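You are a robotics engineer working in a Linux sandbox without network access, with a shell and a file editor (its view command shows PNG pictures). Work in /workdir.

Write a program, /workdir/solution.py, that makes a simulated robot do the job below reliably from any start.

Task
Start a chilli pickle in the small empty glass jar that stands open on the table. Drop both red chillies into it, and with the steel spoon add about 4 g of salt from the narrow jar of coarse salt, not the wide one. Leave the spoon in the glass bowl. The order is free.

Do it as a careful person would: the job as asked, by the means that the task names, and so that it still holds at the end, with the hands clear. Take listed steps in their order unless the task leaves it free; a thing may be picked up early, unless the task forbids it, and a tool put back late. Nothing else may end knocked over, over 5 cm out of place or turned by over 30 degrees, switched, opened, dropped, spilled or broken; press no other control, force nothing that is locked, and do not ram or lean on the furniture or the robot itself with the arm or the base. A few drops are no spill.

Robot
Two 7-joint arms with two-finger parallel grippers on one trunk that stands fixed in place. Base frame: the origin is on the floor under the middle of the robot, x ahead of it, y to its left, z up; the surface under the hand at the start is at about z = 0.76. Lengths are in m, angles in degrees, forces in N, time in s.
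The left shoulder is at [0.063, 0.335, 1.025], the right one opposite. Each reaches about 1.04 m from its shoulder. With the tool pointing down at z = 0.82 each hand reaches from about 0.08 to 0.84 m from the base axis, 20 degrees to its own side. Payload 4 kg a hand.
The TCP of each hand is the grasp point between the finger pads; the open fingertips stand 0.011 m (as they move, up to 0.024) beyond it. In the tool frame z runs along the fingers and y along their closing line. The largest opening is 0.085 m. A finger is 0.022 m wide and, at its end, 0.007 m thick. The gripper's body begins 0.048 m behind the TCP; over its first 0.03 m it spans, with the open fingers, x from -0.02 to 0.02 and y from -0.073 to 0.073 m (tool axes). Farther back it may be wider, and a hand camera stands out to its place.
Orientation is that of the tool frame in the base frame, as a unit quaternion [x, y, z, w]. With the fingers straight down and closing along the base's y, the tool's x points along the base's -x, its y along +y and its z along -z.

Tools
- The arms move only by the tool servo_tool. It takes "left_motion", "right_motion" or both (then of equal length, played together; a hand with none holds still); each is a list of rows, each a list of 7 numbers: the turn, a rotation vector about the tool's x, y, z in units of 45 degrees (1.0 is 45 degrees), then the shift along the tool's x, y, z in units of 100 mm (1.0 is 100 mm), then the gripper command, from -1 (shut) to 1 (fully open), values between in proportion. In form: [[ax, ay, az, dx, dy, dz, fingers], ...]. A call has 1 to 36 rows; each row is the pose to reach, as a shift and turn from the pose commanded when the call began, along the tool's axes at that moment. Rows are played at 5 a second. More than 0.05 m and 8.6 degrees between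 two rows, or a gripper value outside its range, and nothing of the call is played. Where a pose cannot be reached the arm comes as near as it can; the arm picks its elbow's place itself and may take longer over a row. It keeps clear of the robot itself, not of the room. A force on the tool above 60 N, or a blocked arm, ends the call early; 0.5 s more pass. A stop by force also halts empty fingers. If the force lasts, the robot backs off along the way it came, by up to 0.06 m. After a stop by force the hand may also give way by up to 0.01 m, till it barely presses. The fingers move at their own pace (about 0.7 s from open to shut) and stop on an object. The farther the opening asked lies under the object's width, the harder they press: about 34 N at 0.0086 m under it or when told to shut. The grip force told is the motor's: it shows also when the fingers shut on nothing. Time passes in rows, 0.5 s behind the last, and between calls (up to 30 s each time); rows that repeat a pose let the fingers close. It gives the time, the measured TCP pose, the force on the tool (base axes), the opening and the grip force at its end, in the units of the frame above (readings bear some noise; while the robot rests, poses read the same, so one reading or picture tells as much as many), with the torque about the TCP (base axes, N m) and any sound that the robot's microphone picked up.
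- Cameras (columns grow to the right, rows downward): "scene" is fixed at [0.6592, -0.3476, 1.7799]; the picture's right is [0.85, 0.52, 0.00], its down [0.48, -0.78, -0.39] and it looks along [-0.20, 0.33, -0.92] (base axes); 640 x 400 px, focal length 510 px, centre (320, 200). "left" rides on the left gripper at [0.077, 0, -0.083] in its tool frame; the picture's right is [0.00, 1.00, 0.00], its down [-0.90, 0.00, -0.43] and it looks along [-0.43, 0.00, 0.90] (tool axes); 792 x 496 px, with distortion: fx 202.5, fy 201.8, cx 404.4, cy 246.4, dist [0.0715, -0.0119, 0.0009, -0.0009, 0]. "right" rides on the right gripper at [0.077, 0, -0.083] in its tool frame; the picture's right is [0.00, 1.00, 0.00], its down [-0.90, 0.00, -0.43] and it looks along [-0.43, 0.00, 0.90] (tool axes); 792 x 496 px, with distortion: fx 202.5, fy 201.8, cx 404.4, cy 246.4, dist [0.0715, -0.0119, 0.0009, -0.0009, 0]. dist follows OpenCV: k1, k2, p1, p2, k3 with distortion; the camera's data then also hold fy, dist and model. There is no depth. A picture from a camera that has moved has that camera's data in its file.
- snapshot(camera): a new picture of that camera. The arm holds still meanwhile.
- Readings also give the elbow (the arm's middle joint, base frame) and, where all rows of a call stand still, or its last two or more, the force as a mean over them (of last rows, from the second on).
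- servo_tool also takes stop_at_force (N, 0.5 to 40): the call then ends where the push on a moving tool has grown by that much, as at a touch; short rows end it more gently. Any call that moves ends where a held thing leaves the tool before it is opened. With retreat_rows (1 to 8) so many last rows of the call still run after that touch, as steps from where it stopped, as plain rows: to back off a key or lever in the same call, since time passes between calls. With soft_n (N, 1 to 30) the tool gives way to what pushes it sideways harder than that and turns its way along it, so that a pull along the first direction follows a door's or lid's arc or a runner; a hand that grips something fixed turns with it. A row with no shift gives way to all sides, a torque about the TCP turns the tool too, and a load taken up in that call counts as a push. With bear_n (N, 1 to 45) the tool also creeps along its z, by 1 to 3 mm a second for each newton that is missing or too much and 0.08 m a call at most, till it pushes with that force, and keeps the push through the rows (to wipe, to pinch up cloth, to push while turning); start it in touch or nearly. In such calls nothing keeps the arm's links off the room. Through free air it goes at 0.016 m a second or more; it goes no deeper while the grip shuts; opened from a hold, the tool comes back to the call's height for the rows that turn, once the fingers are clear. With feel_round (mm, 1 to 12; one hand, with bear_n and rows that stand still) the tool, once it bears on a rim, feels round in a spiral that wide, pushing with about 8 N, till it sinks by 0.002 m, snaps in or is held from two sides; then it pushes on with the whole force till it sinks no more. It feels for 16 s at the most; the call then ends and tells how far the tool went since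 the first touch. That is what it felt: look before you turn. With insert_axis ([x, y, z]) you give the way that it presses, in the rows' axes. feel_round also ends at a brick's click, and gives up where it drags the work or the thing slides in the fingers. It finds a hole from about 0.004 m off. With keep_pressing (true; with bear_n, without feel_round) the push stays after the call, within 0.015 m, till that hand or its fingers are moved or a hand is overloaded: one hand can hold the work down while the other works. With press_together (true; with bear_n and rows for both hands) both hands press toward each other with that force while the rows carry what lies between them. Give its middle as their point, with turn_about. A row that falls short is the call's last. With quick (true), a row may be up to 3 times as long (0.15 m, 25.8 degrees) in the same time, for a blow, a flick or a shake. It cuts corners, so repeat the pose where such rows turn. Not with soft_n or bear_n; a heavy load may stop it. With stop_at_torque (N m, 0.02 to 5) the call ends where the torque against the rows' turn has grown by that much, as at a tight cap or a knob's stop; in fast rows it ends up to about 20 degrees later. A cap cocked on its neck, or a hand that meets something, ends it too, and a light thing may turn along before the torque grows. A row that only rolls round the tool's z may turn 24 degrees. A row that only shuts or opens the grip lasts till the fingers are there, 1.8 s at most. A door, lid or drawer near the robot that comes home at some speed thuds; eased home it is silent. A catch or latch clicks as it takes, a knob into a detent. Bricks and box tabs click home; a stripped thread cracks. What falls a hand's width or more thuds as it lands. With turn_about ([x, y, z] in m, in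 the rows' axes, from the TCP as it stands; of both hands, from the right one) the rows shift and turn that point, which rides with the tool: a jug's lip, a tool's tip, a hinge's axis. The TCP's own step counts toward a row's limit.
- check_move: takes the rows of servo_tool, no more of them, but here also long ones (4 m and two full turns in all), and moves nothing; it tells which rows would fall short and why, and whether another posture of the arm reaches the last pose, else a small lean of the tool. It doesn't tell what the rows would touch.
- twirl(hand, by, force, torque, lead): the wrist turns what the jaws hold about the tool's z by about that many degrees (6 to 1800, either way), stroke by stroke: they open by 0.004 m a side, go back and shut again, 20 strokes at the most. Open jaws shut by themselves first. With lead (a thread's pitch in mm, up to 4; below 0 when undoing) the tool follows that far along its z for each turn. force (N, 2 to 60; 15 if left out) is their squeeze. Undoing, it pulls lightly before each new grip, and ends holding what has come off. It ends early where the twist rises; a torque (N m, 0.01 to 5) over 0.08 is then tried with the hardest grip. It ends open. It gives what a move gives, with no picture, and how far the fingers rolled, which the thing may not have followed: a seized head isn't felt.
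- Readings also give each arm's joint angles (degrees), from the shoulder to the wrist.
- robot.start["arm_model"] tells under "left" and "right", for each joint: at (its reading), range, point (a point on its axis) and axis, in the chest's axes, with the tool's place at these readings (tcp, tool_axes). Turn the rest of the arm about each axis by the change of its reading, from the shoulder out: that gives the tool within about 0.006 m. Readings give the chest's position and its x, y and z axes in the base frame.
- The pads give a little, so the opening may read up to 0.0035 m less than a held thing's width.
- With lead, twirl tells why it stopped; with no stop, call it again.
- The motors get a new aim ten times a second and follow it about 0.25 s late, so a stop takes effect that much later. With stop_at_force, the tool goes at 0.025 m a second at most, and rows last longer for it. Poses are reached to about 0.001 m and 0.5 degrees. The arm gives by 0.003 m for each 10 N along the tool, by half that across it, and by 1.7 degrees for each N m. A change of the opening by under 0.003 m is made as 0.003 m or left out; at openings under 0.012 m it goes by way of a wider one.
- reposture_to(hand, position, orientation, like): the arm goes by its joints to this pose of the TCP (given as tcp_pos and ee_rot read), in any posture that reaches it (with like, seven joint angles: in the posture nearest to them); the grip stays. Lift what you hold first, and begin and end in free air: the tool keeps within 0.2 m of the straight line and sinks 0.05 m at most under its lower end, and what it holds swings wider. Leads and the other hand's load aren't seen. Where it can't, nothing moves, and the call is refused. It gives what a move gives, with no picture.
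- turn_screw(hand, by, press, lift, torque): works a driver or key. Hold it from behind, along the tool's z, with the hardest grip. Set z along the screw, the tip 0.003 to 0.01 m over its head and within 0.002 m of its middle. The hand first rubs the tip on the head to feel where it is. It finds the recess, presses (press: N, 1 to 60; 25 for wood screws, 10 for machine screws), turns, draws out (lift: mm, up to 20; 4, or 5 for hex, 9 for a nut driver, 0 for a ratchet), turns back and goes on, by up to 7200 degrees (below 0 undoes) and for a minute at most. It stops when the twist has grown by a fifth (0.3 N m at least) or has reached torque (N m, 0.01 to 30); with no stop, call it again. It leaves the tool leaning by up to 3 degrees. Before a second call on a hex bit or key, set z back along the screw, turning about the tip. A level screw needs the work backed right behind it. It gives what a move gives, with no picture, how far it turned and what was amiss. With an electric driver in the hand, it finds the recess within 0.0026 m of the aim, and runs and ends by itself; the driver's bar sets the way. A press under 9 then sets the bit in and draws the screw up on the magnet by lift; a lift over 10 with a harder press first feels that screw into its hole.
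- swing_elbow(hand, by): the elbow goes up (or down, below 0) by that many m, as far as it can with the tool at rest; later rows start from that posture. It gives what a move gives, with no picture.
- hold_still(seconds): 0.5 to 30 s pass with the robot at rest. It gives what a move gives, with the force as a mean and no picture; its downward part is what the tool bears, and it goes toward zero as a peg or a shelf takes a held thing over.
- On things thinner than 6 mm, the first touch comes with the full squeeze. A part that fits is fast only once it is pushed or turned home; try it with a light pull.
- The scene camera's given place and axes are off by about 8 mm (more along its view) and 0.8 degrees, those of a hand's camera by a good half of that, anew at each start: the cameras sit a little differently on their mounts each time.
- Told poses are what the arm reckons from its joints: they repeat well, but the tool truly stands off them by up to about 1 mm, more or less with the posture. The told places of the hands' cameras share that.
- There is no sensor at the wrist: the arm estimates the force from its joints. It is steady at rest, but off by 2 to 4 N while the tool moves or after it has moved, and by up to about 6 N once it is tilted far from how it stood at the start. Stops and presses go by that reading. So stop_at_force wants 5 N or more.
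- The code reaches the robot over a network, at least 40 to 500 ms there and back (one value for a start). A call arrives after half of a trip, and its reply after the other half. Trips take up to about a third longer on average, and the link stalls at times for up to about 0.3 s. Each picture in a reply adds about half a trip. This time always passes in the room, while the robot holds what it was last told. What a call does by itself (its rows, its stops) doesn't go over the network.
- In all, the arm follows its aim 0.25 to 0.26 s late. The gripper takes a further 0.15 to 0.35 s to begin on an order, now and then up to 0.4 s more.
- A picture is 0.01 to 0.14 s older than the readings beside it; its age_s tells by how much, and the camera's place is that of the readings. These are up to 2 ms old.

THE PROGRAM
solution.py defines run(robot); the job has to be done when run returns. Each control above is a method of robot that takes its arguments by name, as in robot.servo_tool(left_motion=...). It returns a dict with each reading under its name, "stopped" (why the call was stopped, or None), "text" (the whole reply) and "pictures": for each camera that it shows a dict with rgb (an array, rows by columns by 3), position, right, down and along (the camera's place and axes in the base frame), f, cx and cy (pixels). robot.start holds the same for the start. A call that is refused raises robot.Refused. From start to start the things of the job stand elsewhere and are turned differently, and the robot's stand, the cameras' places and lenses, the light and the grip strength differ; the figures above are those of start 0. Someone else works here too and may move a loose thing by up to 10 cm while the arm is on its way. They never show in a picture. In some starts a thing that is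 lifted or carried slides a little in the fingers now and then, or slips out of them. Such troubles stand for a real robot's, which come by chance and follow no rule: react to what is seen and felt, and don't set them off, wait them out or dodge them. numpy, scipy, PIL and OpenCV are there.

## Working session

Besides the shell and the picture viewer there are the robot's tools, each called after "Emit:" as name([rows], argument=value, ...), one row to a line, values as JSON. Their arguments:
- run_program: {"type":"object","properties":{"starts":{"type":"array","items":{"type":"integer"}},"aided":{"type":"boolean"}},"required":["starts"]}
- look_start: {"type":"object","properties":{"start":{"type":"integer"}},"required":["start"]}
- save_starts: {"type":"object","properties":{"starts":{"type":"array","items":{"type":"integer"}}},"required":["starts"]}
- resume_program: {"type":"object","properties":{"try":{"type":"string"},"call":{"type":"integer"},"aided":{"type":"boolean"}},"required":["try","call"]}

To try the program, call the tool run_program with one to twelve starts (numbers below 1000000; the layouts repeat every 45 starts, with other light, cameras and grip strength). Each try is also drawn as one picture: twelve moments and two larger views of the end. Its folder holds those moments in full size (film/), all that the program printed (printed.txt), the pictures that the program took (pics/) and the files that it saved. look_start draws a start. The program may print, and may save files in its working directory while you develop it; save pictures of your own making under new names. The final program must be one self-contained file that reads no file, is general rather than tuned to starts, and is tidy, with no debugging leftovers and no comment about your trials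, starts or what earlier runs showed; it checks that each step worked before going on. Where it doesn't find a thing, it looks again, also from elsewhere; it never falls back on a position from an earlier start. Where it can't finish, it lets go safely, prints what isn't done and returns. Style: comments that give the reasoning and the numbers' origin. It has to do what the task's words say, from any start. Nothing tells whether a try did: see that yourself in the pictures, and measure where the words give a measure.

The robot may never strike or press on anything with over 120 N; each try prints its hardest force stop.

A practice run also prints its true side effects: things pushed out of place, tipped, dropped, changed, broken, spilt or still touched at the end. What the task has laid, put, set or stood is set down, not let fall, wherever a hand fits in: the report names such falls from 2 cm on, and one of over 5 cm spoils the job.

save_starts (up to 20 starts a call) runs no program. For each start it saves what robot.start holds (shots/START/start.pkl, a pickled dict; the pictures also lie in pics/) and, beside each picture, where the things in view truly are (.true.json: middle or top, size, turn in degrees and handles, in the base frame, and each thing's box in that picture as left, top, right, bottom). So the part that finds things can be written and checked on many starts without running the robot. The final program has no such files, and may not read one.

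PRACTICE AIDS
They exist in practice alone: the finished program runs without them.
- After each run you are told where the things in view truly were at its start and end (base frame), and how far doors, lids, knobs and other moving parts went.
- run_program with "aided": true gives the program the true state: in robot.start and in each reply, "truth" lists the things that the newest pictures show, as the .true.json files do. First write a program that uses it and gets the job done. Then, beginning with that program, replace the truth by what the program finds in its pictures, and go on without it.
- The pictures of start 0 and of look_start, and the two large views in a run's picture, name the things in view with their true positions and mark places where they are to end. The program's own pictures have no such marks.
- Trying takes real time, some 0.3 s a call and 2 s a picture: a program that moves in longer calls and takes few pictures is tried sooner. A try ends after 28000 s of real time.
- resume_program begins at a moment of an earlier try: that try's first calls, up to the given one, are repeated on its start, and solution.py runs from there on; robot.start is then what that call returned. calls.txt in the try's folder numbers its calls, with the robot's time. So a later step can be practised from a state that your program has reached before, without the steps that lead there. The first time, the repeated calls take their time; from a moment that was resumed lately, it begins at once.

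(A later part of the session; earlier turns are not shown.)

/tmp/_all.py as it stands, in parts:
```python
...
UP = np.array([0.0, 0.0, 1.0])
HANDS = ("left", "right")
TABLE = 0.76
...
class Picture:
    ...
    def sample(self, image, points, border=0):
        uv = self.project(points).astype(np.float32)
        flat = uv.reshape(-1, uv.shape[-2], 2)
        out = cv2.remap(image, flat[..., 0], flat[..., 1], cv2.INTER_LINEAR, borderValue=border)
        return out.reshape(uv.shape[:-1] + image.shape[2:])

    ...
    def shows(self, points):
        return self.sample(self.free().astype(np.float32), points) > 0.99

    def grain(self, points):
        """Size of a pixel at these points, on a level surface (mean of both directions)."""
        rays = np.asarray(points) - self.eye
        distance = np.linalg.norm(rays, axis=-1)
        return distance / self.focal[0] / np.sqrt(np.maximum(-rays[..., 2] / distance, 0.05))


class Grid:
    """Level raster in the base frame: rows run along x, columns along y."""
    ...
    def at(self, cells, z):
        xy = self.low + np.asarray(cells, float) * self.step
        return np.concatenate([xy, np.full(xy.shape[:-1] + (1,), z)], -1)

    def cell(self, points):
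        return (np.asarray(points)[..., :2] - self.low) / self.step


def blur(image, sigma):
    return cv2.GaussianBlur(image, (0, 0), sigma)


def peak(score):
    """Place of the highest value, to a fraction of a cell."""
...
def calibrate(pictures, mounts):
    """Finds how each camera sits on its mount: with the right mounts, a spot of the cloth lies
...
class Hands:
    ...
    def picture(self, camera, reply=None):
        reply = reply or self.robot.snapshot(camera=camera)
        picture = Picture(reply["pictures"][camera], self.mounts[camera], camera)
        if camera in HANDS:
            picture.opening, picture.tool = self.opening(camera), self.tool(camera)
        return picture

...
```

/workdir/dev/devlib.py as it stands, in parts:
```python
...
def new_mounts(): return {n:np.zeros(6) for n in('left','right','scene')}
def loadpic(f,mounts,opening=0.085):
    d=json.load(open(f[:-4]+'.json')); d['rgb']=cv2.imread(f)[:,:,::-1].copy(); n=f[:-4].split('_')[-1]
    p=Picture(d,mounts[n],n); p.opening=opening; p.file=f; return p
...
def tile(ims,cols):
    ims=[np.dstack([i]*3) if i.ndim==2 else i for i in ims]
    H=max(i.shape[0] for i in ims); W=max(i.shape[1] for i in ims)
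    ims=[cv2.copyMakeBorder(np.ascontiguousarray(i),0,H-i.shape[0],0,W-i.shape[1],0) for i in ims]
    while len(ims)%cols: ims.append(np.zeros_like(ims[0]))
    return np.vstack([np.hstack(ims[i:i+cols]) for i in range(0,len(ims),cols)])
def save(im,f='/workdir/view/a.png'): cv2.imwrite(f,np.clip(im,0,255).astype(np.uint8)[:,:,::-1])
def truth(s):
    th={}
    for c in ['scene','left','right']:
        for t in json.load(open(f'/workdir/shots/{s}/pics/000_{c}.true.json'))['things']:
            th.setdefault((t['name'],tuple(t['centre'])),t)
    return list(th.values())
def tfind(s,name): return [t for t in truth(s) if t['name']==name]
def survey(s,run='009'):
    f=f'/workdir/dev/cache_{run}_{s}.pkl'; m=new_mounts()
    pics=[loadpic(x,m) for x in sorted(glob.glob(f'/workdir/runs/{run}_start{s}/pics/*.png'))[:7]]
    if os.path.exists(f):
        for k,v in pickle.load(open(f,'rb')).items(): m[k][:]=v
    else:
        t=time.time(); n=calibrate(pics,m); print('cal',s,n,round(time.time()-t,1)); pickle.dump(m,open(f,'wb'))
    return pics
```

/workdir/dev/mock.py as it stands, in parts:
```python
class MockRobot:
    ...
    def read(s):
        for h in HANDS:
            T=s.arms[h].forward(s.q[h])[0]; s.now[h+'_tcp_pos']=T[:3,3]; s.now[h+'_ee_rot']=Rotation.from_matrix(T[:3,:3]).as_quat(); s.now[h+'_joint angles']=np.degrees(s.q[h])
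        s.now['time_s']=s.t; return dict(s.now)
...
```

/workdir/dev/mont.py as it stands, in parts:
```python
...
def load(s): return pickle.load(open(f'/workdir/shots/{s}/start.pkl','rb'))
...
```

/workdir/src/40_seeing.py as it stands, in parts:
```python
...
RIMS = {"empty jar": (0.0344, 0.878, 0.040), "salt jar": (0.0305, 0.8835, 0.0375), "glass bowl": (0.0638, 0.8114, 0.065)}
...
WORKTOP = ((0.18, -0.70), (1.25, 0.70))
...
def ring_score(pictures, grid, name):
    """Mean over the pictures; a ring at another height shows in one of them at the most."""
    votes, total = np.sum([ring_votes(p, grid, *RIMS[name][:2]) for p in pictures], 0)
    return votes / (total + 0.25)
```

View /workdir/view/a.png

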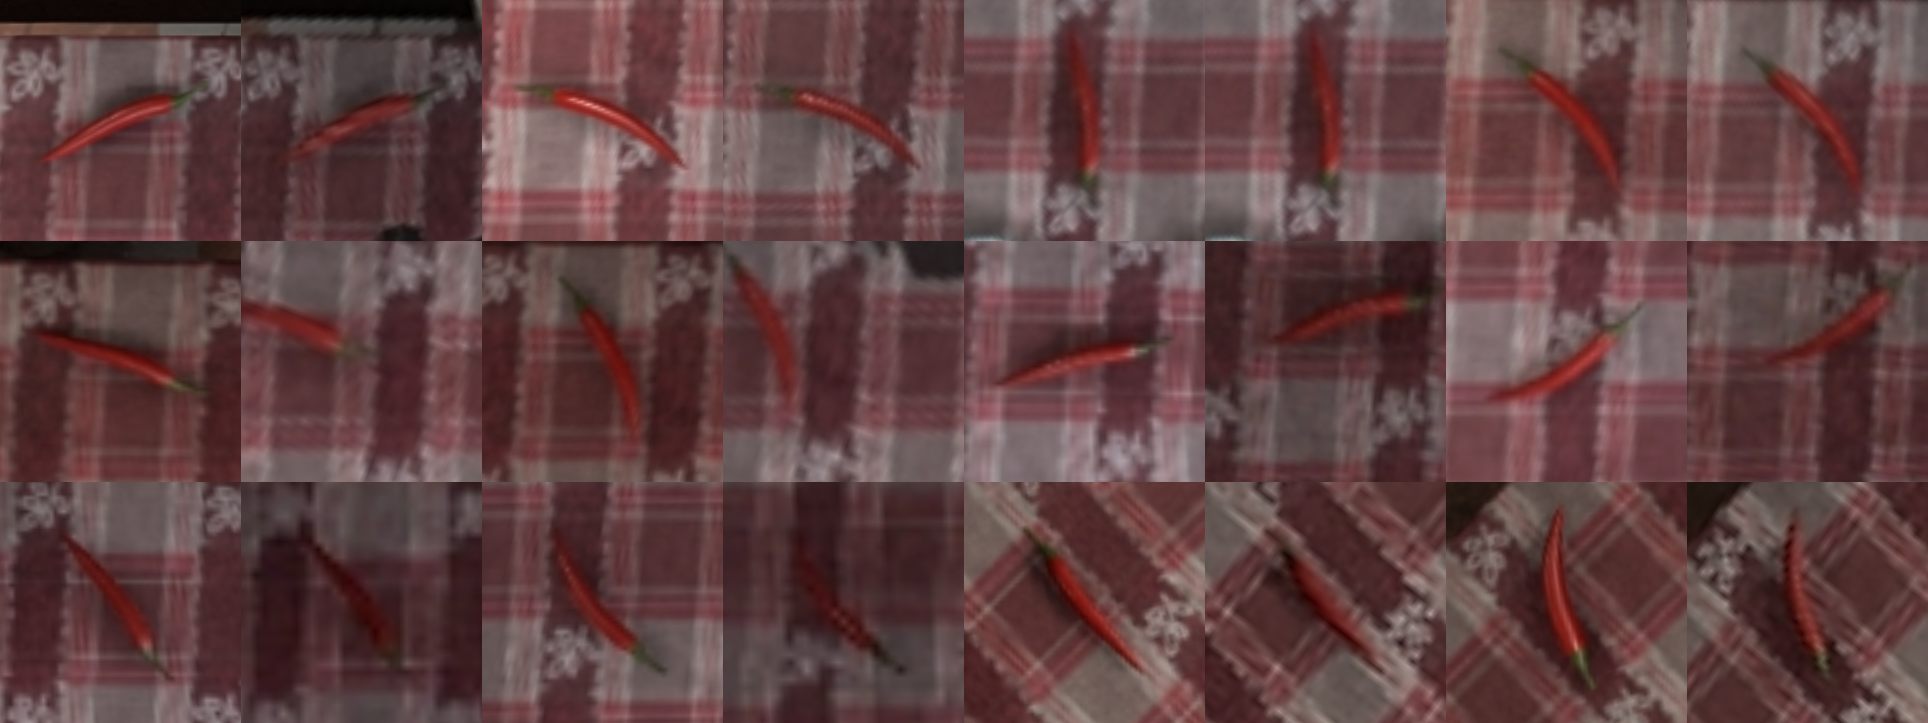

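```bash
cd /workdir && cat >> src/40_seeing.py <<'E'


def redness(picture):
    """How much redder than grey each pixel is, in units of the cloth's range in this picture:
    0 for its palest threads, 1 for its reddest. That takes out the camera's colour cast."""
    red = np.log(picture.rgb.astype(np.float32) + 8) @ np.float32([1, -0.5, -0.5])
    points = Grid((0.25, -0.45), (1.1, 0.4), 0.005).points(TABLE)
    cloth = picture.sample(red, points)[picture.shows(points)]
    cloth = cloth[cloth > 0.02] if np.sum(cloth > 0.02) > 500 else np.array([0.1, 0.75])
    pale, deep = np.percentile(cloth, [8, 88])
    return (red - pale) / (deep - pale)


def fused(pictures, images, points):
    """Mean of the pictures' values at these points, with the sharper ones counting more."""
    weights = [p.shows(points) * (0.002 / p.grain(points)) ** 3 for p in pictures]
    total = sum(weights)
    return np.float32(sum(w * p.sample(image, points) for w, p, image in zip(weights, pictures, images)) / (total + 1e-6)), total


def find_chillies(pictures, grid):
    """Red pods: far redder than the cloth, about 70 by 9 mm, with nothing else red beside them.
    Each comes as points along its middle line, from the thick end to the tip."""
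    points = grid.points(TABLE + 0.006)
    red, seen = fused(pictures, [redness(p) for p in pictures], points)
    red = blur(red, 0.0012 / grid.step)
    parts, count = ndimage.label(cv2.morphologyEx(np.uint8(red > 1.3), cv2.MORPH_CLOSE, np.ones((3, 3))))
    pods = []
    for k in 1 + np.flatnonzero(np.bincount(parts.ravel())[1:] * grid.step ** 2 > 0.00015):
        body = points[parts == k]
        strength = red[parts == k]
        centre = body.mean(0)
        axis = np.linalg.svd(body - centre, full_matrices=False)[2][0]
        s, t = (body - centre) @ axis, (body - centre) @ np.cross(UP, axis)
        bend = np.polyfit(s, t, 2)
        length, width = np.ptp(s), 3.5 * np.std(t - np.polyval(bend, s))
        near = np.linalg.norm(points - centre, axis=-1) < 0.06
        stray = np.sum(near & (red > 1.3) & (parts != k)) * grid.step ** 2
        if DEBUG: print('   cand', centre.round(3), 'len %.3f w %.4f str %.2f stray %.0f skew %.4f' % (length, width, np.percentile(strength, 80), stray * 1e6, s.min() + s.max()))
        if 0.045 < length < 0.095 and width < 0.014:
            along = np.linspace(s.min(), s.max(), 9)
            middle = centre + np.outer(along, axis) + np.outer(np.polyval(bend, along), np.cross(UP, axis))
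            pods.append((np.percentile(strength, 80), middle[::1 if s.min() + s.max() > 0 else -1]))
    return [middle for _, middle in sorted(pods, key=lambda pod: -pod[0])]
DEBUG=True
E
cat > /tmp/t.py <<'E'
exec(open('/workdir/dev/devlib.py').read())
ims=[]
g=Grid(*WORKTOP,0.0015)
for s in (1,3,4,5,6,18):
    pics=survey(s); t=time.time(); print(s,[t['centre'] for t in truth(s) if t['name']=='chilli' and abs(t['size'][0]-.02)<.001][:2])
    pods=find_chillies(pics,g); print([(p[0].round(3),p[-1].round(3)) for p in pods],time.time()-t)
    red,_=fused(pics,[redness(p) for p in pics],g.points(0.766)); ims.append(red[::-1,::-1]*110)
save(cv2.resize(tile(ims,3),None,fx=0.7,fy=0.7,interpolation=cv2.INTER_AREA))
E
python3 /tmp/t.py
```

```text
1 [[0.246, -0.189, 0.763], [0.318, -0.356, 0.764]]
   cand [ 0.249 -0.195  0.766] len 0.074 w 0.0120 str 2.29 stray 0 skew 0.0052
   cand [ 0.259 -0.695  0.766] len 0.021 w 0.0111 str 1.42 stray 22 skew 0.0008
   cand [ 0.316 -0.352  0.766] len 0.069 w 0.0111 str 2.24 stray 0 skew 0.0069
   cand [ 0.386 -0.522  0.766] len 0.030 w 0.0155 str 1.36 stray 38 skew 0.0025
   cand [ 0.382 -0.616  0.766] len 0.019 w 0.0105 str 1.33 stray 133 skew 0.0004
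   cand [0.474 0.141 0.766] len 0.030 w 0.0128 str 1.44 stray 0 skew -0.0039
   cand [ 0.498 -0.481  0.766] len 0.042 w 0.0269 str 1.52 stray 698 skew -0.0023
   cand [ 0.506 -0.432  0.766] len 0.048 w 0.0210 str 1.51 stray 772 skew 0.0007
   cand [ 0.498 -0.113  0.766] len 0.016 w 0.0141 str 2.56 stray 612 skew 0.0002
   cand [ 0.521 -0.109  0.766] len 0.041 w 0.0130 str 2.28 stray 351 skew 0.0014
   cand [ 0.746 -0.445  0.766] len 0.263 w 0.2019 str 4.07 stray 9 skew 0.0146
   cand [ 0.699 -0.697  0.766] len 0.030 w 0.0085 str 1.90 stray 16 skew 0.0042
   cand [0.716 0.438 0.766] len 0.050 w 0.0210 str 1.74 stray 1071 skew -0.0001
   cand [0.741 0.489 0.766] len 0.072 w 0.0320 str 2.20 stray 587 skew 0.0085
   cand [ 0.738 -0.214  0.766] len 0.070 w 0.0097 str 1.72 stray 2 skew 0.0090
   cand [0.866 0.516 0.766] len 0.114 w 0.0681 str 1.77 stray 68 skew 0.0091
   cand [ 0.843 -0.692  0.766] len 0.042 w 0.0174 str 2.39 stray 2 skew 0.0045
   cand [ 1.047 -0.355  0.766] len 0.038 w 0.0176 str 1.46 stray 0 skew -0.0043
   cand [ 1.11  -0.175  0.766] len 0.083 w 0.0423 str 1.62 stray 117 skew 0.0058
   cand [ 1.217 -0.358  0.766] len 0.144 w 0.0715 str 1.82 stray 11 skew 0.0127
[(array([ 0.235, -0.163,  0.766]), array([ 0.267, -0.23 ,  0.766])), (array([ 0.306, -0.381,  0.766]), array([ 0.339, -0.32 ,  0.766])), (array([ 0.713, -0.233,  0.766]), array([ 0.759, -0.18 ,  0.766]))] 0.7654047012329102
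3 [[0.395, -0.054, 0.763], [0.263, -0.256, 0.764]]
   cand [ 0.266 -0.247  0.766] len 0.073 w 0.0151 str 2.55 stray 0 skew -0.0013
   cand [ 0.387 -0.054  0.766] len 0.069 w 0.0157 str 2.60 stray 0 skew -0.0027
   cand [ 0.377 -0.617  0.766] len 0.037 w 0.0132 str 1.38 stray 0 skew -0.0066
   cand [ 0.495 -0.482  0.766] len 0.042 w 0.0238 str 1.55 stray 691 skew -0.0052
   cand [ 0.492 -0.529  0.766] len 0.025 w 0.0088 str 1.34 stray 711 skew 0.0003
   cand [ 0.504 -0.432  0.766] len 0.048 w 0.0179 str 1.49 stray 646 skew -0.0005
   cand [ 0.495 -0.114  0.766] len 0.017 w 0.0139 str 2.55 stray 616 skew -0.0005
   cand [ 0.519 -0.109  0.766] len 0.041 w 0.0130 str 2.44 stray 351 skew 0.0020
   cand [ 0.743 -0.446  0.766] len 0.261 w 0.2021 str 4.03 stray 0 skew 0.0152
   cand [ 0.694 -0.697  0.766] len 0.030 w 0.0085 str 1.87 stray 50 skew 0.0036
   cand [0.716 0.436 0.766] len 0.043 w 0.0189 str 1.72 stray 950 skew 0.0010
   cand [0.734 0.491 0.766] len 0.068 w 0.0326 str 2.35 stray 396 skew 0.0002
   cand [ 0.731 -0.219  0.766] len 0.054 w 0.0099 str 1.68 stray 34 skew 0.0031
   cand [0.853 0.518 0.766] len 0.088 w 0.0669 str 1.79 stray 117 skew -0.0074
   cand [ 0.839 -0.692  0.766] len 0.042 w 0.0183 str 2.66 stray 14 skew 0.0033
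   cand [ 1.04  -0.356  0.766] len 0.044 w 0.0186 str 1.50 stray 0 skew -0.0027
   cand [ 1.076 -0.177  0.766] len 0.081 w 0.0406 str 1.54 stray 11 skew 0.0116
   cand [ 1.214 -0.359  0.766] len 0.147 w 0.0763 str 1.84 stray 0 skew 0.0052
   cand [ 1.222 -0.167  0.766] len 0.105 w 0.0442 str 1.77 stray 0 skew -0.0007
[(array([ 0.709, -0.233,  0.766]), array([ 0.749, -0.196,  0.766]))] 0.67757248878479
4 [[0.252, -0.004, 0.763], [0.261, -0.267, 0.764]]
   cand [ 0.262 -0.261  0.766] len 0.065 w 0.0129 str 2.39 stray 0 skew 0.0028
   cand [ 0.249 -0.008  0.766] len 0.071 w 0.0116 str 2.43 stray 0 skew 0.0059
   cand [ 0.496 -0.378  0.766] len 0.036 w 0.0232 str 1.43 stray 302 skew 0.0001
   cand [ 0.504 -0.334  0.766] len 0.032 w 0.0135 str 1.46 stray 520 skew -0.0007
   cand [ 0.496 -0.014  0.766] len 0.015 w 0.0129 str 2.35 stray 479 skew -0.0004
   cand [ 0.521 -0.01   0.766] len 0.037 w 0.0111 str 1.86 stray 302 skew 0.0010
   cand [ 0.744 -0.347  0.766] len 0.273 w 0.1977 str 3.18 stray 0 skew -0.0365
   cand [ 0.703 -0.638  0.766] len 0.108 w 0.0499 str 1.97 stray 412 skew 0.0047
   cand [ 0.713 -0.487  0.766] len 0.055 w 0.0212 str 1.40 stray 2462 skew 0.0147
   cand [0.73  0.572 0.766] len 0.094 w 0.0497 str 1.65 stray 4 skew -0.0066
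   cand [ 0.733 -0.12   0.766] len 0.037 w 0.0093 str 1.49 stray 0 skew -0.0068
   cand [ 0.775 -0.655  0.766] len 0.102 w 0.0482 str 2.09 stray 1393 skew -0.0118
   cand [ 0.844 -0.63   0.766] len 0.098 w 0.0487 str 2.34 stray 461 skew 0.0005
   cand [0.885 0.642 0.766] len 0.040 w 0.0235 str 1.50 stray 20 skew 0.0047
   cand [ 1.093 -0.074  0.766] len 0.034 w 0.0106 str 1.39 stray 119 skew -0.0018
   cand [ 1.218 -0.224  0.766] len 0.144 w 0.0732 str 1.60 stray 0 skew 0.0182
   cand [ 1.225 -0.059  0.766] len 0.035 w 0.0141 str 1.47 stray 0 skew -0.0013
[(array([0.26 , 0.023, 0.766]), array([ 0.239, -0.045,  0.766])), (array([ 0.235, -0.277,  0.766]), array([ 0.294, -0.25 ,  0.766]))] 0.6596634387969971
5 [[0.331, -0.124, 0.763], [0.391, -0.39, 0.764]]
   cand [ 0.301 -0.658  0.766] len 0.019 w 0.0117 str 1.44 stray 774 skew -0.0005
   cand [ 0.303 -0.096  0.766] len 0.019 w 0.0132 str 1.48 stray 704 skew 0.0022
   cand [ 0.339 -0.661  0.766] len 0.047 w 0.0183 str 1.40 stray 218 skew -0.0004
   cand [ 0.331 -0.128  0.766] len 0.071 w 0.0139 str 2.18 stray 252 skew 0.0047
   cand [ 0.342 -0.572  0.766] len 0.032 w 0.0083 str 1.35 stray 22 skew -0.0014
   cand [ 0.395 -0.391  0.766] len 0.065 w 0.0132 str 2.07 stray 0 skew 0.0090
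   cand [ 0.423 -0.667  0.766] len 0.044 w 0.0174 str 1.42 stray 0 skew 0.0025
   cand [ 0.428 -0.579  0.766] len 0.044 w 0.0069 str 1.39 stray 0 skew -0.0006
   cand [ 0.545 -0.532  0.766] len 0.035 w 0.0245 str 1.41 stray 434 skew -0.0014
   cand [ 0.548 -0.482  0.766] len 0.035 w 0.0221 str 1.42 stray 468 skew 0.0022
   cand [ 0.548 -0.164  0.766] len 0.016 w 0.0131 str 2.25 stray 605 skew 0.0003
   cand [ 0.571 -0.159  0.766] len 0.041 w 0.0128 str 2.28 stray 344 skew -0.0025
   cand [ 0.656 -0.681  0.766] len 0.027 w 0.0085 str 1.34 stray 58 skew -0.0019
   cand [ 0.79  -0.491  0.766] len 0.308 w 0.2041 str 3.79 stray 0 skew 0.0040
   cand [0.761 0.39  0.766] len 0.031 w 0.0195 str 1.47 stray 808 skew -0.0013
   cand [0.797 0.435 0.766] len 0.067 w 0.0290 str 2.34 stray 216 skew 0.0142
   cand [ 0.782 -0.274  0.766] len 0.040 w 0.0097 str 1.63 stray 7 skew -0.0009
   cand [0.936 0.448 0.766] len 0.122 w 0.0722 str 1.75 stray 36 skew -0.0127
   cand [ 1.081 -0.38   0.766] len 0.027 w 0.0113 str 1.43 stray 47 skew -0.0053
   cand [ 1.155 -0.243  0.766] len 0.100 w 0.0575 str 1.68 stray 7 skew -0.0015
   cand [ 1.208 -0.406  0.766] len 0.099 w 0.0675 str 1.56 stray 178 skew 0.0034
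[(array([ 0.324, -0.096,  0.766]), array([ 0.343, -0.164,  0.766])), (array([ 0.377, -0.369,  0.766]), array([ 0.409, -0.426,  0.766]))] 0.7414424419403076
6 [[0.272, -0.059, 0.763], [0.304, -0.275, 0.764]]
   cand [ 0.27  -0.061  0.766] len 0.071 w 0.0137 str 2.95 stray 40 skew -0.0105
   cand [ 0.3   -0.282  0.766] len 0.070 w 0.0153 str 2.62 stray 0 skew 0.0000
   cand [0.473 0.084 0.766] len 0.022 w 0.0111 str 1.53 stray 0 skew 0.0043
   cand [ 0.501 -0.532  0.766] len 0.041 w 0.0280 str 1.53 stray 871 skew -0.0050
   cand [ 0.507 -0.484  0.766] len 0.050 w 0.0243 str 1.51 stray 835 skew 0.0028
   cand [ 0.499 -0.164  0.766] len 0.017 w 0.0143 str 2.58 stray 626 skew 0.0001
   cand [ 0.523 -0.159  0.766] len 0.042 w 0.0132 str 2.35 stray 349 skew 0.0021
   cand [ 0.748 -0.496  0.766] len 0.274 w 0.2008 str 4.23 stray 0 skew 0.0102
   cand [0.704 0.358 0.766] len 0.018 w 0.0101 str 1.37 stray 684 skew 0.0008
   cand [0.712 0.386 0.766] len 0.040 w 0.0179 str 1.63 stray 630 skew 0.0008
   cand [0.749 0.437 0.766] len 0.075 w 0.0284 str 1.90 stray 236 skew 0.0061
   cand [ 0.742 -0.262  0.766] len 0.078 w 0.0119 str 1.89 stray 0 skew 0.0085
   cand [0.868 0.452 0.766] len 0.119 w 0.0773 str 1.69 stray 14 skew -0.0031
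   cand [ 1.051 -0.406  0.766] len 0.036 w 0.0179 str 1.45 stray 4 skew -0.0012
   cand [ 1.054 -0.235  0.766] len 0.015 w 0.0115 str 1.40 stray 1537 skew -0.0026
   cand [ 1.103 -0.235  0.766] len 0.086 w 0.0374 str 1.60 stray 306 skew 0.0000
   cand [ 1.214 -0.424  0.766] len 0.137 w 0.0881 str 1.82 stray 11 skew 0.0220
   cand [ 1.23  -0.235  0.766] len 0.105 w 0.0397 str 1.77 stray 0 skew -0.0005
[(array([ 0.295, -0.044,  0.766]), array([ 0.239, -0.087,  0.766])), (array([ 0.716, -0.285,  0.766]), array([ 0.765, -0.225,  0.766]))] 0.6669127941131592
18 [[0.618, -0.205, 0.763], [0.835, -0.459, 0.764]]
   cand [0.53  0.289 0.766] len 0.034 w 0.0085 str 1.48 stray 155 skew -0.0003
   cand [0.627 0.431 0.766] len 0.084 w 0.0704 str 2.01 stray 0 skew 0.0160
   cand [ 0.619 -0.206  0.766] len 0.067 w 0.0139 str 3.00 stray 0 skew 0.0072
   cand [0.659 0.015 0.766] len 0.026 w 0.0098 str 1.49 stray 38 skew -0.0002
   cand [0.731 0.541 0.766] len 0.114 w 0.0673 str 1.83 stray 11 skew 0.0113
   cand [ 0.802 -0.255  0.766] len 0.026 w 0.0103 str 1.33 stray 29 skew -0.0007
   cand [ 0.835 -0.462  0.766] len 0.072 w 0.0192 str 2.48 stray 0 skew -0.0099
   cand [ 0.856 -0.153  0.766] len 0.018 w 0.0158 str 2.88 stray 716 skew 0.0002
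   cand [ 0.87  -0.134  0.766] len 0.043 w 0.0139 str 2.52 stray 407 skew 0.0016
   cand [1.081 0.69  0.766] len 0.055 w 0.0062 str 1.47 stray 0 skew 0.0020
   cand [ 1.087 -0.374  0.766] len 0.050 w 0.0250 str 1.66 stray 745 skew 0.0039
   cand [ 1.098 -0.055  0.766] len 0.065 w 0.0128 str 1.81 stray 29 skew -0.0047
   cand [ 1.117 -0.413  0.766] len 0.040 w 0.0279 str 1.67 stray 758 skew -0.0074
   cand [ 1.202 -0.207  0.766] len 0.242 w 0.1095 str 3.81 stray 0 skew 0.0287
[(array([ 0.595, -0.223,  0.766]), array([ 0.646, -0.18 ,  0.766])), (array([ 1.094, -0.085,  0.766]), array([ 1.09 , -0.021,  0.766])), (array([1.056, 0.683, 0.766]), array([1.109, 0.695, 0.766]))] 0.6566503047943115
```

View /workdir/view/a.png

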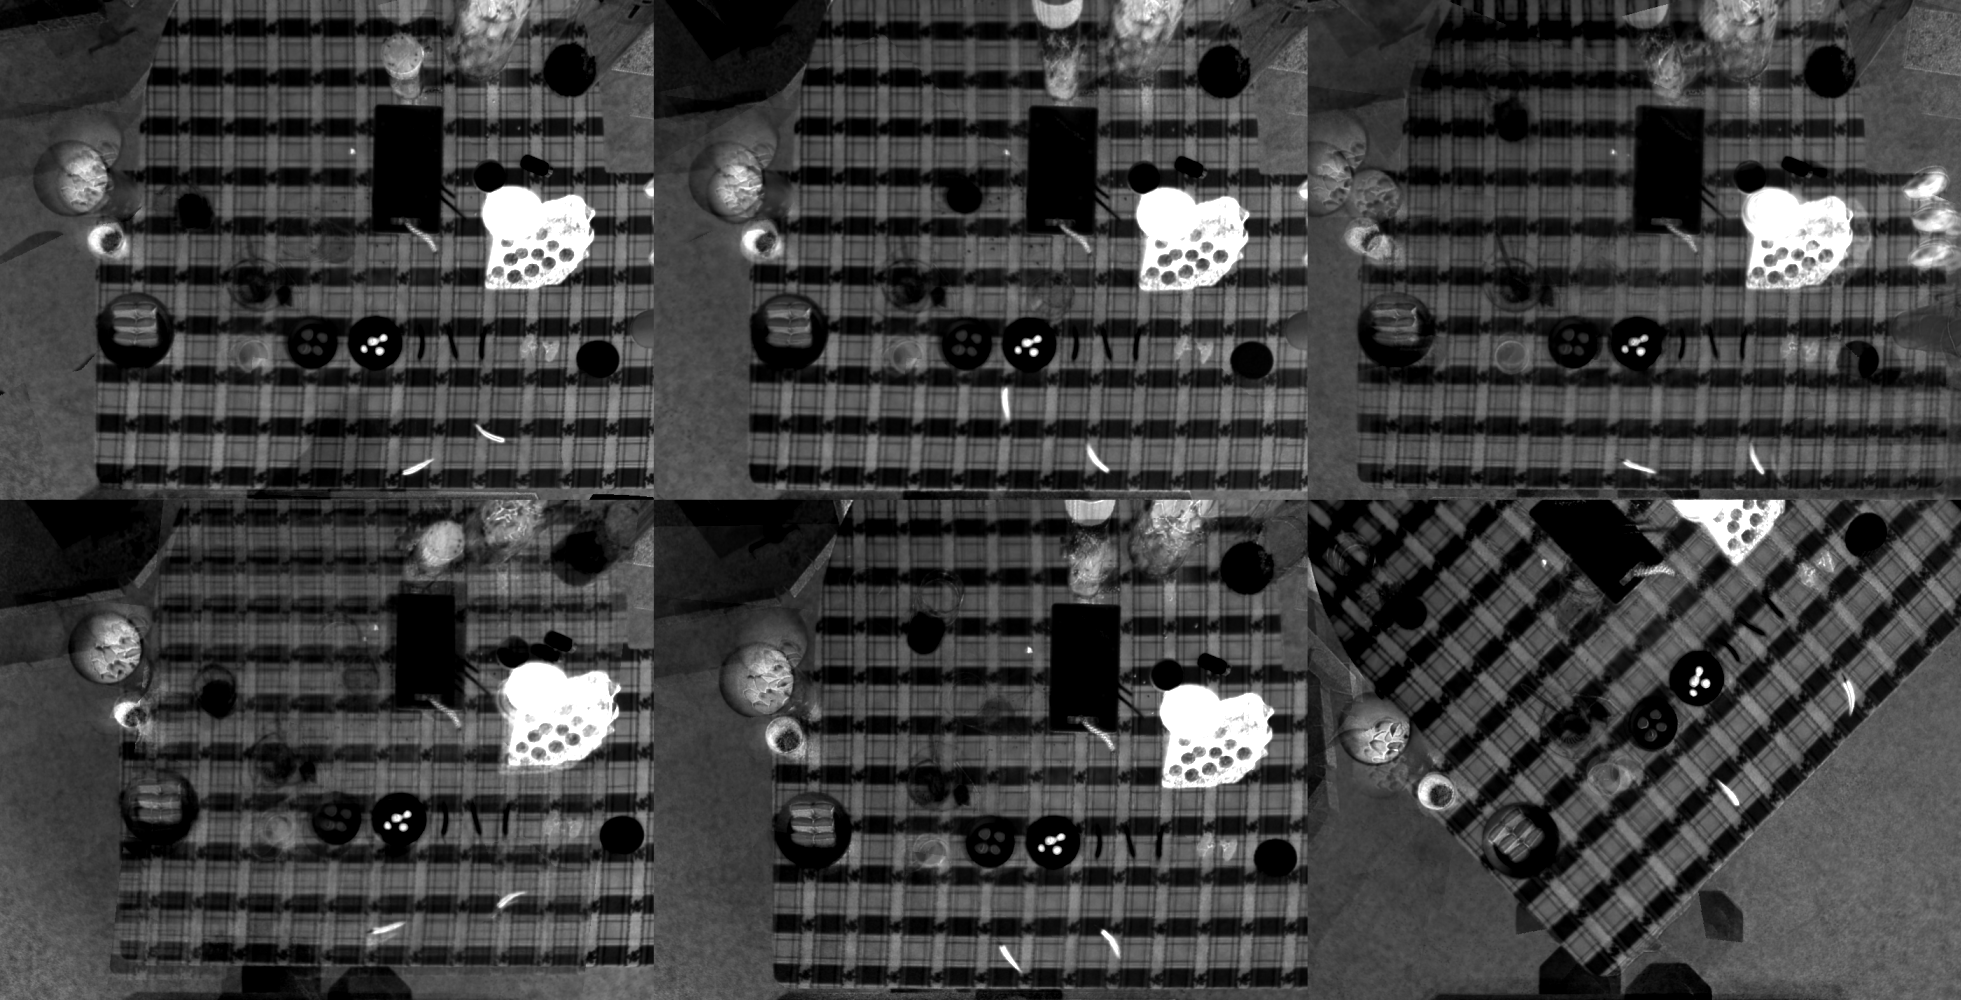

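```bash
cd /workdir && python3 - <<'E'
import pickle,numpy as np
for s in (1,3,4,5,6,18): print(s,{k:np.round(v*1000,1).tolist() for k,v in pickle.load(open(f'dev/cache_009_{s}.pkl','rb')).items()})
s=open('dev/devlib.py').read()
s=s.replace("pics/*.png'))[:7]]","pics/*.png')) if 'scene' not in x][:6]")
open('dev/devlib.py','w').write(s)
s=open('src/40_seeing.py').read()
s=s.replace("np.float32([1, -0.5, -0.5])","np.float32([1, -1, 0])")
open('src/40_seeing.py','w').write(s)
E
rm dev/cache_009*; cat > /tmp/t.py <<'E'
exec(open('/workdir/dev/devlib.py').read())
ims=[]
g=Grid(*WORKTOP,0.0015)
for s in (1,3,4,5,6,18):
    pics=survey(s); print(s,{p.name:np.round(p.mount*1000,1).tolist() for p in pics})
    g2=Grid(*WORKTOP,0.002)
    for name in RIMS:
        sc=ring_score(pics,g2,name); c=np.array(tfind(s,name)[0]['centre']); pl,v=peak(sc); print('  ',name,round(v,2),np.round((g2.at(pl,0)[:2]-c[:2])*1000,1))
    pods=find_chillies(pics,g)
E
python3 /tmp/t.py | awk '!/cand/ || ($(NF-10)>0.04 && $(NF-8)<0.02)'
```

```text
1 {'left': [4.1, 4.8, 8.8, -6.6, -3.3, -4.8], 'right': [3.1, -0.1, 8.2, -8.5, -3.4, -4.1], 'scene': [-0.9, -2.6, 5.1, 1.2, 2.2, 0.5]}
3 {'left': [3.1, 3.3, 2.8, 0.9, -6.1, 3.9], 'right': [-1.0, -0.4, -3.1, 5.5, -3.9, 1.0], 'scene': [-2.4, -3.2, 2.3, -0.8, 1.1, 2.2]}
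4 {'left': [2.3, 0.5, 0.9, 2.7, -9.9, 2.1], 'right': [0.5, -6.2, 3.6, -10.7, 4.5, 4.1], 'scene': [0.0, 0.0, 0.0, 0.0, 0.0, 0.0]}
5 {'left': [0.9, -3.2, -2.1, -7.8, -1.1, 0.7], 'right': [-2.5, -4.8, 12.4, -2.3, -7.7, 4.7], 'scene': [0.0, 0.0, 0.0, 0.0, 0.0, 0.0]}
6 {'left': [-1.0, -4.1, 13.5, 4.2, 12.3, 0.4], 'right': [1.2, -4.3, -1.6, -4.5, -0.0, -8.7], 'scene': [-1.2, 4.7, 0.1, -6.7, -7.8, -4.3]}
18 {'left': [-1.6, 3.7, -2.8, 1.0, 1.5, 2.0], 'right': [0.4, 0.9, 2.2, -0.5, 3.8, -4.2], 'scene': [2.8, 0.8, -11.1, 3.8, 5.0, -3.7]}
cal 1 805 3.2
1 {'left': [4.1, 4.8, 8.8, -6.6, -3.2, -4.6], 'right': [3.2, -0.3, 8.1, -8.9, -3.4, -4.1]}
   empty jar 0.6 [-0.1 -0.2]
   salt jar 0.52 [-0.1 -0.2]
   glass bowl 0.49 [ 0.4 -0.6]
   cand [ 0.252 -0.605  0.766] len 0.018 w 0.0089 str 1.40 stray 112 skew -0.0010
   cand [ 0.382 -0.616  0.766] len 0.019 w 0.0100 str 1.33 stray 146 skew 0.0001
cal 3 791 3.0
3 {'left': [3.0, 3.2, 2.8, 0.7, -6.0, 4.0], 'right': [-1.0, -0.6, -3.1, 5.2, -3.9, 1.0]}
   empty jar 0.56 [-2.  -1.2]
   salt jar 0.69 [-2.1 -1.1]
   glass bowl 0.47 [-1.2 -1.6]
cal 4 783 2.8
4 {'left': [2.3, 0.5, 0.9, 2.7, -9.9, 2.1], 'right': [0.5, -6.2, 3.6, -10.7, 4.5, 4.1]}
   empty jar 0.6 [-0.5 -0.5]
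   salt jar 0.42 [-0.8 -1.5]
   glass bowl 0.47 [ 0.4 -0.8]
   cand [ 0.382 -0.608  0.766] len 0.019 w 0.0116 str 1.38 stray 27 skew -0.0005
cal 5 956 2.8
5 {'left': [0.9, -3.2, -2.1, -7.8, -1.1, 0.7], 'right': [-2.5, -4.8, 12.4, -2.3, -7.7, 4.7]}
   empty jar 0.6 [ 0.7 -0.4]
   salt jar 0.63 [-0.2 -0.4]
   glass bowl 0.45 [ 0.7 -1. ]
   cand [ 0.301 -0.658  0.766] len 0.019 w 0.0117 str 1.45 stray 745 skew -0.0006
   cand [ 0.626 -0.49   0.766] len 0.018 w 0.0108 str 1.39 stray 245 skew 0.0000
cal 6 853 2.7
6 {'left': [-0.9, -4.1, 13.4, 4.1, 12.3, 0.5], 'right': [1.1, -4.7, -1.9, -5.0, 0.2, -9.0]}
   empty jar 0.56 [ 1.7 -0.1]
   salt jar 0.6 [1.5 0.7]
   glass bowl 0.47 [ 1.7 -0.5]
cal 18 813 2.9
18 {'left': [-1.6, 3.5, -2.9, 0.8, 1.4, 2.1], 'right': [0.6, 0.8, 2.3, -0.7, 3.5, -4.0]}
   empty jar 0.5 [ 0.1 -0.7]
   salt jar 0.37 [0.1 0.7]
   glass bowl 0.56 [-0.2 -0.7]
```

```bash
cd /workdir && python3 - <<'E'
s=open('src/40_seeing.py').read()
a=s.index("def find_chillies")
s=s[:a]+'''def find_chillies(pictures, grid):
    """Red pods, reddest first: about 70 by 9 mm and twice as red as the cloth, which the dark spike
    of red pepper is not. Each comes as points along its middle line, from the green stalk to the tip."""
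    points = grid.points(TABLE + 0.006)
    red = blur(fused(pictures, [redness(p) for p in pictures], points), 0.001 / grid.step)
    parts = ndimage.label(cv2.morphologyEx(np.uint8(red > 1.55), cv2.MORPH_CLOSE, np.ones((3, 3))))[0]
    pods = []
    for k in 1 + np.flatnonzero(np.bincount(parts.ravel())[1:] * grid.step ** 2 > 0.00015):
        body, strength = points[parts == k], np.percentile(red[parts == k], 80)
        centre = body.mean(0)
        axis = np.linalg.svd(body - centre, full_matrices=False)[2][0]
        side = np.cross(UP, axis)
        s, t = (body - centre) @ axis, (body - centre) @ side
        bend = np.polyfit(s, t, 2)
        length, width = np.ptp(s), 3.5 * np.std(t - np.polyval(bend, s))
        along = np.concatenate([s.min() - [0.012, 0.008], np.linspace(s.min(), s.max(), 9), s.max() + [0.008, 0.012]])
        middle = centre + np.outer(along, axis) + np.outer(np.polyval(bend, along), side)
        beyond = ndimage.map_coordinates(red, grid.cell(middle[[0, 1, -2, -1]]).T, order=1)
        if DEBUG and 0.035 < length < 0.1 and width < 0.02: print('   cand', centre.round(3), 'len %.3f w %.4f str %.2f skew %.4f' % (length, width, strength, s.min() + s.max()), beyond.round(2))
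        if 0.048 < length < 0.09 and width < 0.015 and strength > 1.95:
            pods.append((strength, middle[2:-2][::1 if beyond[:2].sum() < beyond[2:].sum() else -1]))
    return [middle for _, middle in sorted(pods, key=lambda pod: -pod[0])]
DEBUG=True
'''
s=s.replace('''    total = sum(weights)
    return np.float32(sum(w * p.sample(image, points) for w, p, image in zip(weights, pictures, images)) / (total + 1e-6)), total
''','''    values = [p.sample(image, points) for p, image in zip(pictures, images)]
    return np.float32(np.sum(np.multiply(weights, values), 0) / (sum(weights) + 1e-6))
''')
open('src/40_seeing.py','w').write(s)
E
cat > /tmp/t.py <<'E'
exec(open('/workdir/dev/devlib.py').read())
g=Grid(*WORKTOP,0.0015)
for s in (1,3,4,5,6,18):
    pics=survey(s); print(s,[t['centre'] for t in truth(s) if t['name']=='chilli' and abs(t['size'][0]-.02)<.001][:2])
    pods=find_chillies(pics,g)
for s in list(range(7,18))+list(range(19,30)):
    m=new_mounts(); pics=[loadpic(f'/workdir/shots/{s}/pics/000_{c}.png',m) for c in HANDS]; calibrate(pics,m)
    print(s,[t['centre'] for t in truth(s) if t['name']=='chilli' and abs(t['size'][0]-.02)<.001][:2])
    pods=find_chillies(pics,g)
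E
python3 /tmp/t.py
```

```text
1 [[0.246, -0.189, 0.763], [0.318, -0.356, 0.764]]
   cand [ 0.248 -0.193  0.766] len 0.070 w 0.0104 str 2.23 skew 0.0062 [-0.14 -0.19  1.05  1.06]
   cand [ 0.316 -0.352  0.766] len 0.066 w 0.0096 str 2.24 skew 0.0073 [0.64 0.55 0.39 0.25]
3 [[0.395, -0.054, 0.763], [0.263, -0.256, 0.764]]
   cand [ 0.265 -0.248  0.766] len 0.066 w 0.0128 str 2.48 skew -0.0017 [0.12 0.08 0.94 0.69]
   cand [ 0.386 -0.053  0.766] len 0.065 w 0.0135 str 2.48 skew -0.0031 [ 0.31  0.72  0.09 -0.01]
4 [[0.252, -0.004, 0.763], [0.261, -0.267, 0.764]]
   cand [ 0.262 -0.261  0.766] len 0.062 w 0.0114 str 2.59 skew 0.0019 [0.09 0.05 1.22 0.88]
   cand [ 0.249 -0.008  0.766] len 0.068 w 0.0099 str 2.51 skew 0.0058 [0.4  0.24 0.45 0.14]
5 [[0.331, -0.124, 0.763], [0.391, -0.39, 0.764]]
   cand [ 0.332 -0.128  0.766] len 0.068 w 0.0128 str 2.43 skew 0.0048 [0.31 0.19 0.9  0.75]
   cand [ 0.397 -0.393  0.766] len 0.063 w 0.0116 str 2.59 skew 0.0067 [ 0.21 -0.03  1.02  1.02]
   cand [0.797 0.439 0.766] len 0.043 w 0.0153 str 1.76 skew 0.0007 [0.55 0.58 0.89 0.66]
6 [[0.272, -0.059, 0.763], [0.304, -0.275, 0.764]]
   cand [ 0.27  -0.06   0.766] len 0.066 w 0.0116 str 2.79 skew -0.0097 [0.33 0.82 0.02 0.45]
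   cand [ 0.301 -0.282  0.766] len 0.065 w 0.0126 str 2.54 skew -0.0011 [ 0.83  0.8  -0.2  -0.05]
   cand [ 0.739 -0.267  0.766] len 0.056 w 0.0071 str 1.91 skew 0.0069 [0.52 0.27 1.04 0.43]
18 [[0.618, -0.205, 0.763], [0.835, -0.459, 0.764]]
   cand [ 0.618 -0.206  0.766] len 0.061 w 0.0121 str 2.88 skew 0.0068 [0.64 0.38 0.9  0.48]
   cand [0.631 0.444 0.766] len 0.051 w 0.0166 str 1.81 skew 0.0035 [0.67 1.29 1.1  0.96]
   cand [ 0.834 -0.462  0.766] len 0.067 w 0.0171 str 2.51 skew -0.0100 [0.2  0.53 0.11 0.34]
   cand [1.078 0.691 0.766] len 0.053 w 0.0120 str 1.80 skew 0.0049 [ 0.05  0.64 -0.06 -0.32]
   cand [ 1.101 -0.061  0.766] len 0.041 w 0.0100 str 1.83 skew 0.0040 [1.2  1.55 0.41 0.68]
7 [[0.316, -0.014, 0.763], [0.287, -0.255, 0.764]]
   cand [ 0.284 -0.261  0.766] len 0.065 w 0.0117 str 2.72 skew -0.0073 [ 0.03  0.06 -0.23 -0.07]
   cand [ 0.317 -0.017  0.766] len 0.057 w 0.0108 str 2.87 skew 0.0072 [0.35 0.21 0.91 0.47]
   cand [0.744 0.46  0.766] len 0.042 w 0.0186 str 1.79 skew -0.0021 [1.08 0.96 1.27 1.07]
8 [[0.41, 0.039, 0.763], [0.411, -0.291, 0.764]]
   cand [ 0.409 -0.281  0.766] len 0.061 w 0.0132 str 2.41 skew -0.0078 [0.36 0.63 0.51 0.55]
   cand [0.412 0.047 0.766] len 0.066 w 0.0076 str 2.34 skew -0.0068 [1.1  1.1  0.34 0.46]
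9 [[0.29, -0.145, 0.763], [0.351, -0.072, 0.764]]
   cand [ 0.288 -0.147  0.766] len 0.063 w 0.0116 str 2.83 skew 0.0068 [0.61 0.05 0.47 0.07]
   cand [ 0.35  -0.076  0.766] len 0.059 w 0.0106 str 2.63 skew -0.0062 [0.44 0.72 0.14 0.39]
10 [[0.347, -0.091, 0.763], [0.331, -0.254, 0.764]]
   cand [ 0.327 -0.25   0.766] len 0.062 w 0.0063 str 1.83 skew -0.0015 [0.98 1.07 0.28 0.5 ]
   cand [ 0.351 -0.093  0.766] len 0.057 w 0.0070 str 2.04 skew 0.0027 [0.26 0.06 1.28 1.06]
11 [[0.38, -0.229, 0.763], [0.388, 0.024, 0.764]]
   cand [0.389 0.022 0.766] len 0.067 w 0.0109 str 2.49 skew -0.0130 [0.84 1.1  0.29 0.46]
   cand [ 0.381 -0.228  0.766] len 0.060 w 0.0087 str 2.51 skew -0.0066 [0.15 0.48 0.08 0.11]
12 [[0.284, 0.072, 0.763], [0.293, -0.211, 0.764]]
   cand [0.285 0.07  0.766] len 0.064 w 0.0105 str 2.51 skew 0.0060 [0.36 0.28 0.91 0.74]
   cand [ 0.293 -0.21   0.766] len 0.061 w 0.0122 str 2.23 skew 0.0094 [0.33 0.07 0.53 0.13]
   cand [0.72  0.439 0.766] len 0.044 w 0.0200 str 1.80 skew -0.0057 [0.88 0.83 1.26 1.25]
13 [[0.24, -0.205, 0.763], [0.406, -0.355, 0.764]]
   cand [ 0.241 -0.21   0.766] len 0.065 w 0.0101 str 2.68 skew -0.0038 [ 0.16  0.15 -0.05  0.35]
   cand [ 0.406 -0.351  0.766] len 0.061 w 0.0135 str 2.75 skew 0.0030 [0.67 0.5  0.7  0.4 ]
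14 [[0.31, 0.037, 0.763], [0.275, -0.094, 0.764]]
   cand [ 0.27  -0.086  0.766] len 0.074 w 0.0116 str 2.53 skew -0.0034 [ 0.75  1.17 -0.01  0.22]
   cand [0.297 0.04  0.766] len 0.068 w 0.0123 str 2.68 skew 0.0014 [ 1.04  1.07 -0.08  0.01]
15 [[0.353, -0.182, 0.763], [0.39, -0.359, 0.764]]
   cand [ 0.356 -0.186  0.766] len 0.059 w 0.0096 str 2.27 skew 0.0016 [0.33 0.52 0.9  0.88]
   cand [ 0.398 -0.356  0.766] len 0.064 w 0.0134 str 2.31 skew 0.0040 [0.63 0.6  0.82 0.51]
   cand [0.771 0.483 0.766] len 0.043 w 0.0173 str 1.79 skew -0.0036 [1.17 1.03 0.54 0.19]
16 [[0.981, -0.609, 0.763], [1.193, -0.643, 0.764]]
   cand [ 0.57  -0.627  0.766] len 0.039 w 0.0110 str 1.68 skew -0.0010 [1.39 1.41 0.98 0.58]
   cand [ 0.573 -0.511  0.766] len 0.059 w 0.0158 str 1.75 skew -0.0045 [0.7  1.13 1.16 0.85]
   cand [ 0.756 -0.621  0.766] len 0.062 w 0.0138 str 1.67 skew -0.0022 [0.43 0.78 1.05 0.8 ]
   cand [ 0.762 -0.513  0.766] len 0.047 w 0.0087 str 1.61 skew 0.0006 [1.21 1.44 1.27 0.97]
   cand [ 0.859 -0.509  0.766] len 0.044 w 0.0133 str 1.73 skew -0.0031 [0.57 0.92 1.29 1.28]
17 [[0.36, -0.044, 0.763], [0.25, -0.128, 0.764]]
   cand [ 0.25  -0.126  0.766] len 0.060 w 0.0105 str 2.56 skew 0.0051 [-0.08 -0.15  1.09  0.69]
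   cand [ 0.362 -0.042  0.766] len 0.066 w 0.0101 str 2.41 skew 0.0053 [0.04 0.04 1.14 1.  ]
19 [[0.383, -0.184, 0.763], [0.357, -0.279, 0.764]]
   cand [ 0.362 -0.278  0.766] len 0.056 w 0.0112 str 2.58 skew -0.0116 [0.71 0.83 0.18 0.43]
   cand [ 0.383 -0.173  0.766] len 0.070 w 0.0123 str 2.16 skew -0.0012 [0.74 1.08 0.29 0.41]
20 [[0.441, 0.059, 0.763], [0.319, 0.082, 0.764]]
   cand [0.317 0.074 0.766] len 0.063 w 0.0124 str 2.63 skew -0.0074 [0.09 0.27 0.01 0.37]
   cand [0.435 0.049 0.766] len 0.066 w 0.0095 str 2.39 skew 0.0040 [0.77 0.82 0.79 0.79]
21 [[0.413, -0.184, 0.763], [0.299, -0.198, 0.764]]
   cand [ 0.302 -0.197  0.766] len 0.060 w 0.0136 str 2.55 skew -0.0135 [0.3  0.52 0.23 0.51]
   cand [ 0.41  -0.182  0.766] len 0.059 w 0.0112 str 2.37 skew -0.0040 [0.8  1.01 0.65 0.88]
22 [[0.396, 0.069, 0.763], [0.271, -0.136, 0.764]]
   cand [ 0.275 -0.125  0.766] len 0.068 w 0.0113 str 2.48 skew 0.0072 [0.41 0.23 0.91 0.72]
   cand [0.398 0.077 0.766] len 0.064 w 0.0112 str 2.44 skew -0.0050 [0.81 0.81 0.36 0.75]
   cand [ 0.811 -0.33   0.766] len 0.047 w 0.0064 str 2.52 skew 0.0033 [ 0.31  0.62  0.04 -0.12]
23 [[0.425, -0.104, 0.763], [0.289, -0.267, 0.764]]
   cand [ 0.283 -0.274  0.766] len 0.070 w 0.0110 str 2.21 skew -0.0063 [ 0.91  1.08 -0.2  -0.07]
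   cand [ 0.425 -0.112  0.766] len 0.062 w 0.0083 str 2.55 skew 0.0063 [0.44 0.33 0.91 0.73]
   cand [ 0.692 -0.437  0.766] len 0.086 w 0.0167 str 3.50 skew 0.0044 [0.89 0.88 0.68 0.5 ]
   cand [0.733 0.441 0.766] len 0.053 w 0.0192 str 1.73 skew 0.0021 [0.94 0.9  0.68 0.77]
   cand [0.74  0.504 0.766] len 0.039 w 0.0165 str 1.72 skew 0.0012 [1.06 0.81 1.26 1.11]
   cand [0.772 0.479 0.766] len 0.047 w 0.0121 str 1.80 skew -0.0012 [1.17 1.13 1.26 1.03]
24 [[0.453, -0.027, 0.763], [0.407, -0.448, 0.764]]
   cand [ 0.416 -0.449  0.766] len 0.067 w 0.0122 str 2.51 skew 0.0009 [-0.25 -0.24  1.1   0.74]
   cand [ 0.449 -0.025  0.766] len 0.067 w 0.0123 str 2.58 skew -0.0080 [0.7  0.85 0.38 0.45]
25 [[1.16, -0.54, 0.763], [1.377, -0.496, 0.764]]
26 [[0.282, -0.27, 0.763], [0.387, -0.23, 0.764]]
   cand [ 0.277 -0.262  0.766] len 0.071 w 0.0102 str 2.05 skew -0.0055 [0.99 1.1  0.15 0.31]
   cand [ 0.383 -0.224  0.766] len 0.058 w 0.0113 str 2.48 skew 0.0062 [0.66 0.43 0.9  0.46]
   cand [0.77  0.498 0.766] len 0.039 w 0.0113 str 1.69 skew -0.0032 [1.09 0.82 1.35 1.17]
27 [[0.335, -0.294, 0.763], [0.32, -0.121, 0.764]]
   cand [ 0.32  -0.116  0.766] len 0.063 w 0.0098 str 2.51 skew 0.0132 [0.38 0.23 0.77 0.7 ]
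   cand [ 0.333 -0.29   0.766] len 0.063 w 0.0108 str 2.42 skew -0.0070 [0.94 1.03 0.05 0.36]
   cand [0.766 0.478 0.766] len 0.035 w 0.0148 str 1.64 skew -0.0071 [1.06 0.9  1.39 1.37]
28 [[0.399, 0.081, 0.763], [0.302, -0.256, 0.764]]
   cand [ 0.297 -0.254  0.766] len 0.061 w 0.0124 str 2.64 skew 0.0075 [0.68 0.4  1.13 0.92]
   cand [0.392 0.076 0.766] len 0.062 w 0.0110 str 2.42 skew -0.0062 [ 1.19  1.31 -0.   -0.05]
29 [[0.318, 0.094, 0.763], [0.246, -0.108, 0.764]]
   cand [ 0.246 -0.109  0.766] len 0.063 w 0.0109 str 2.30 skew 0.0069 [ 0.16 -0.07  0.3   0.08]
   cand [0.314 0.1   0.766] len 0.067 w 0.0086 str 2.27 skew -0.0091 [ 0.9   0.9  -0.18 -0.14]
```

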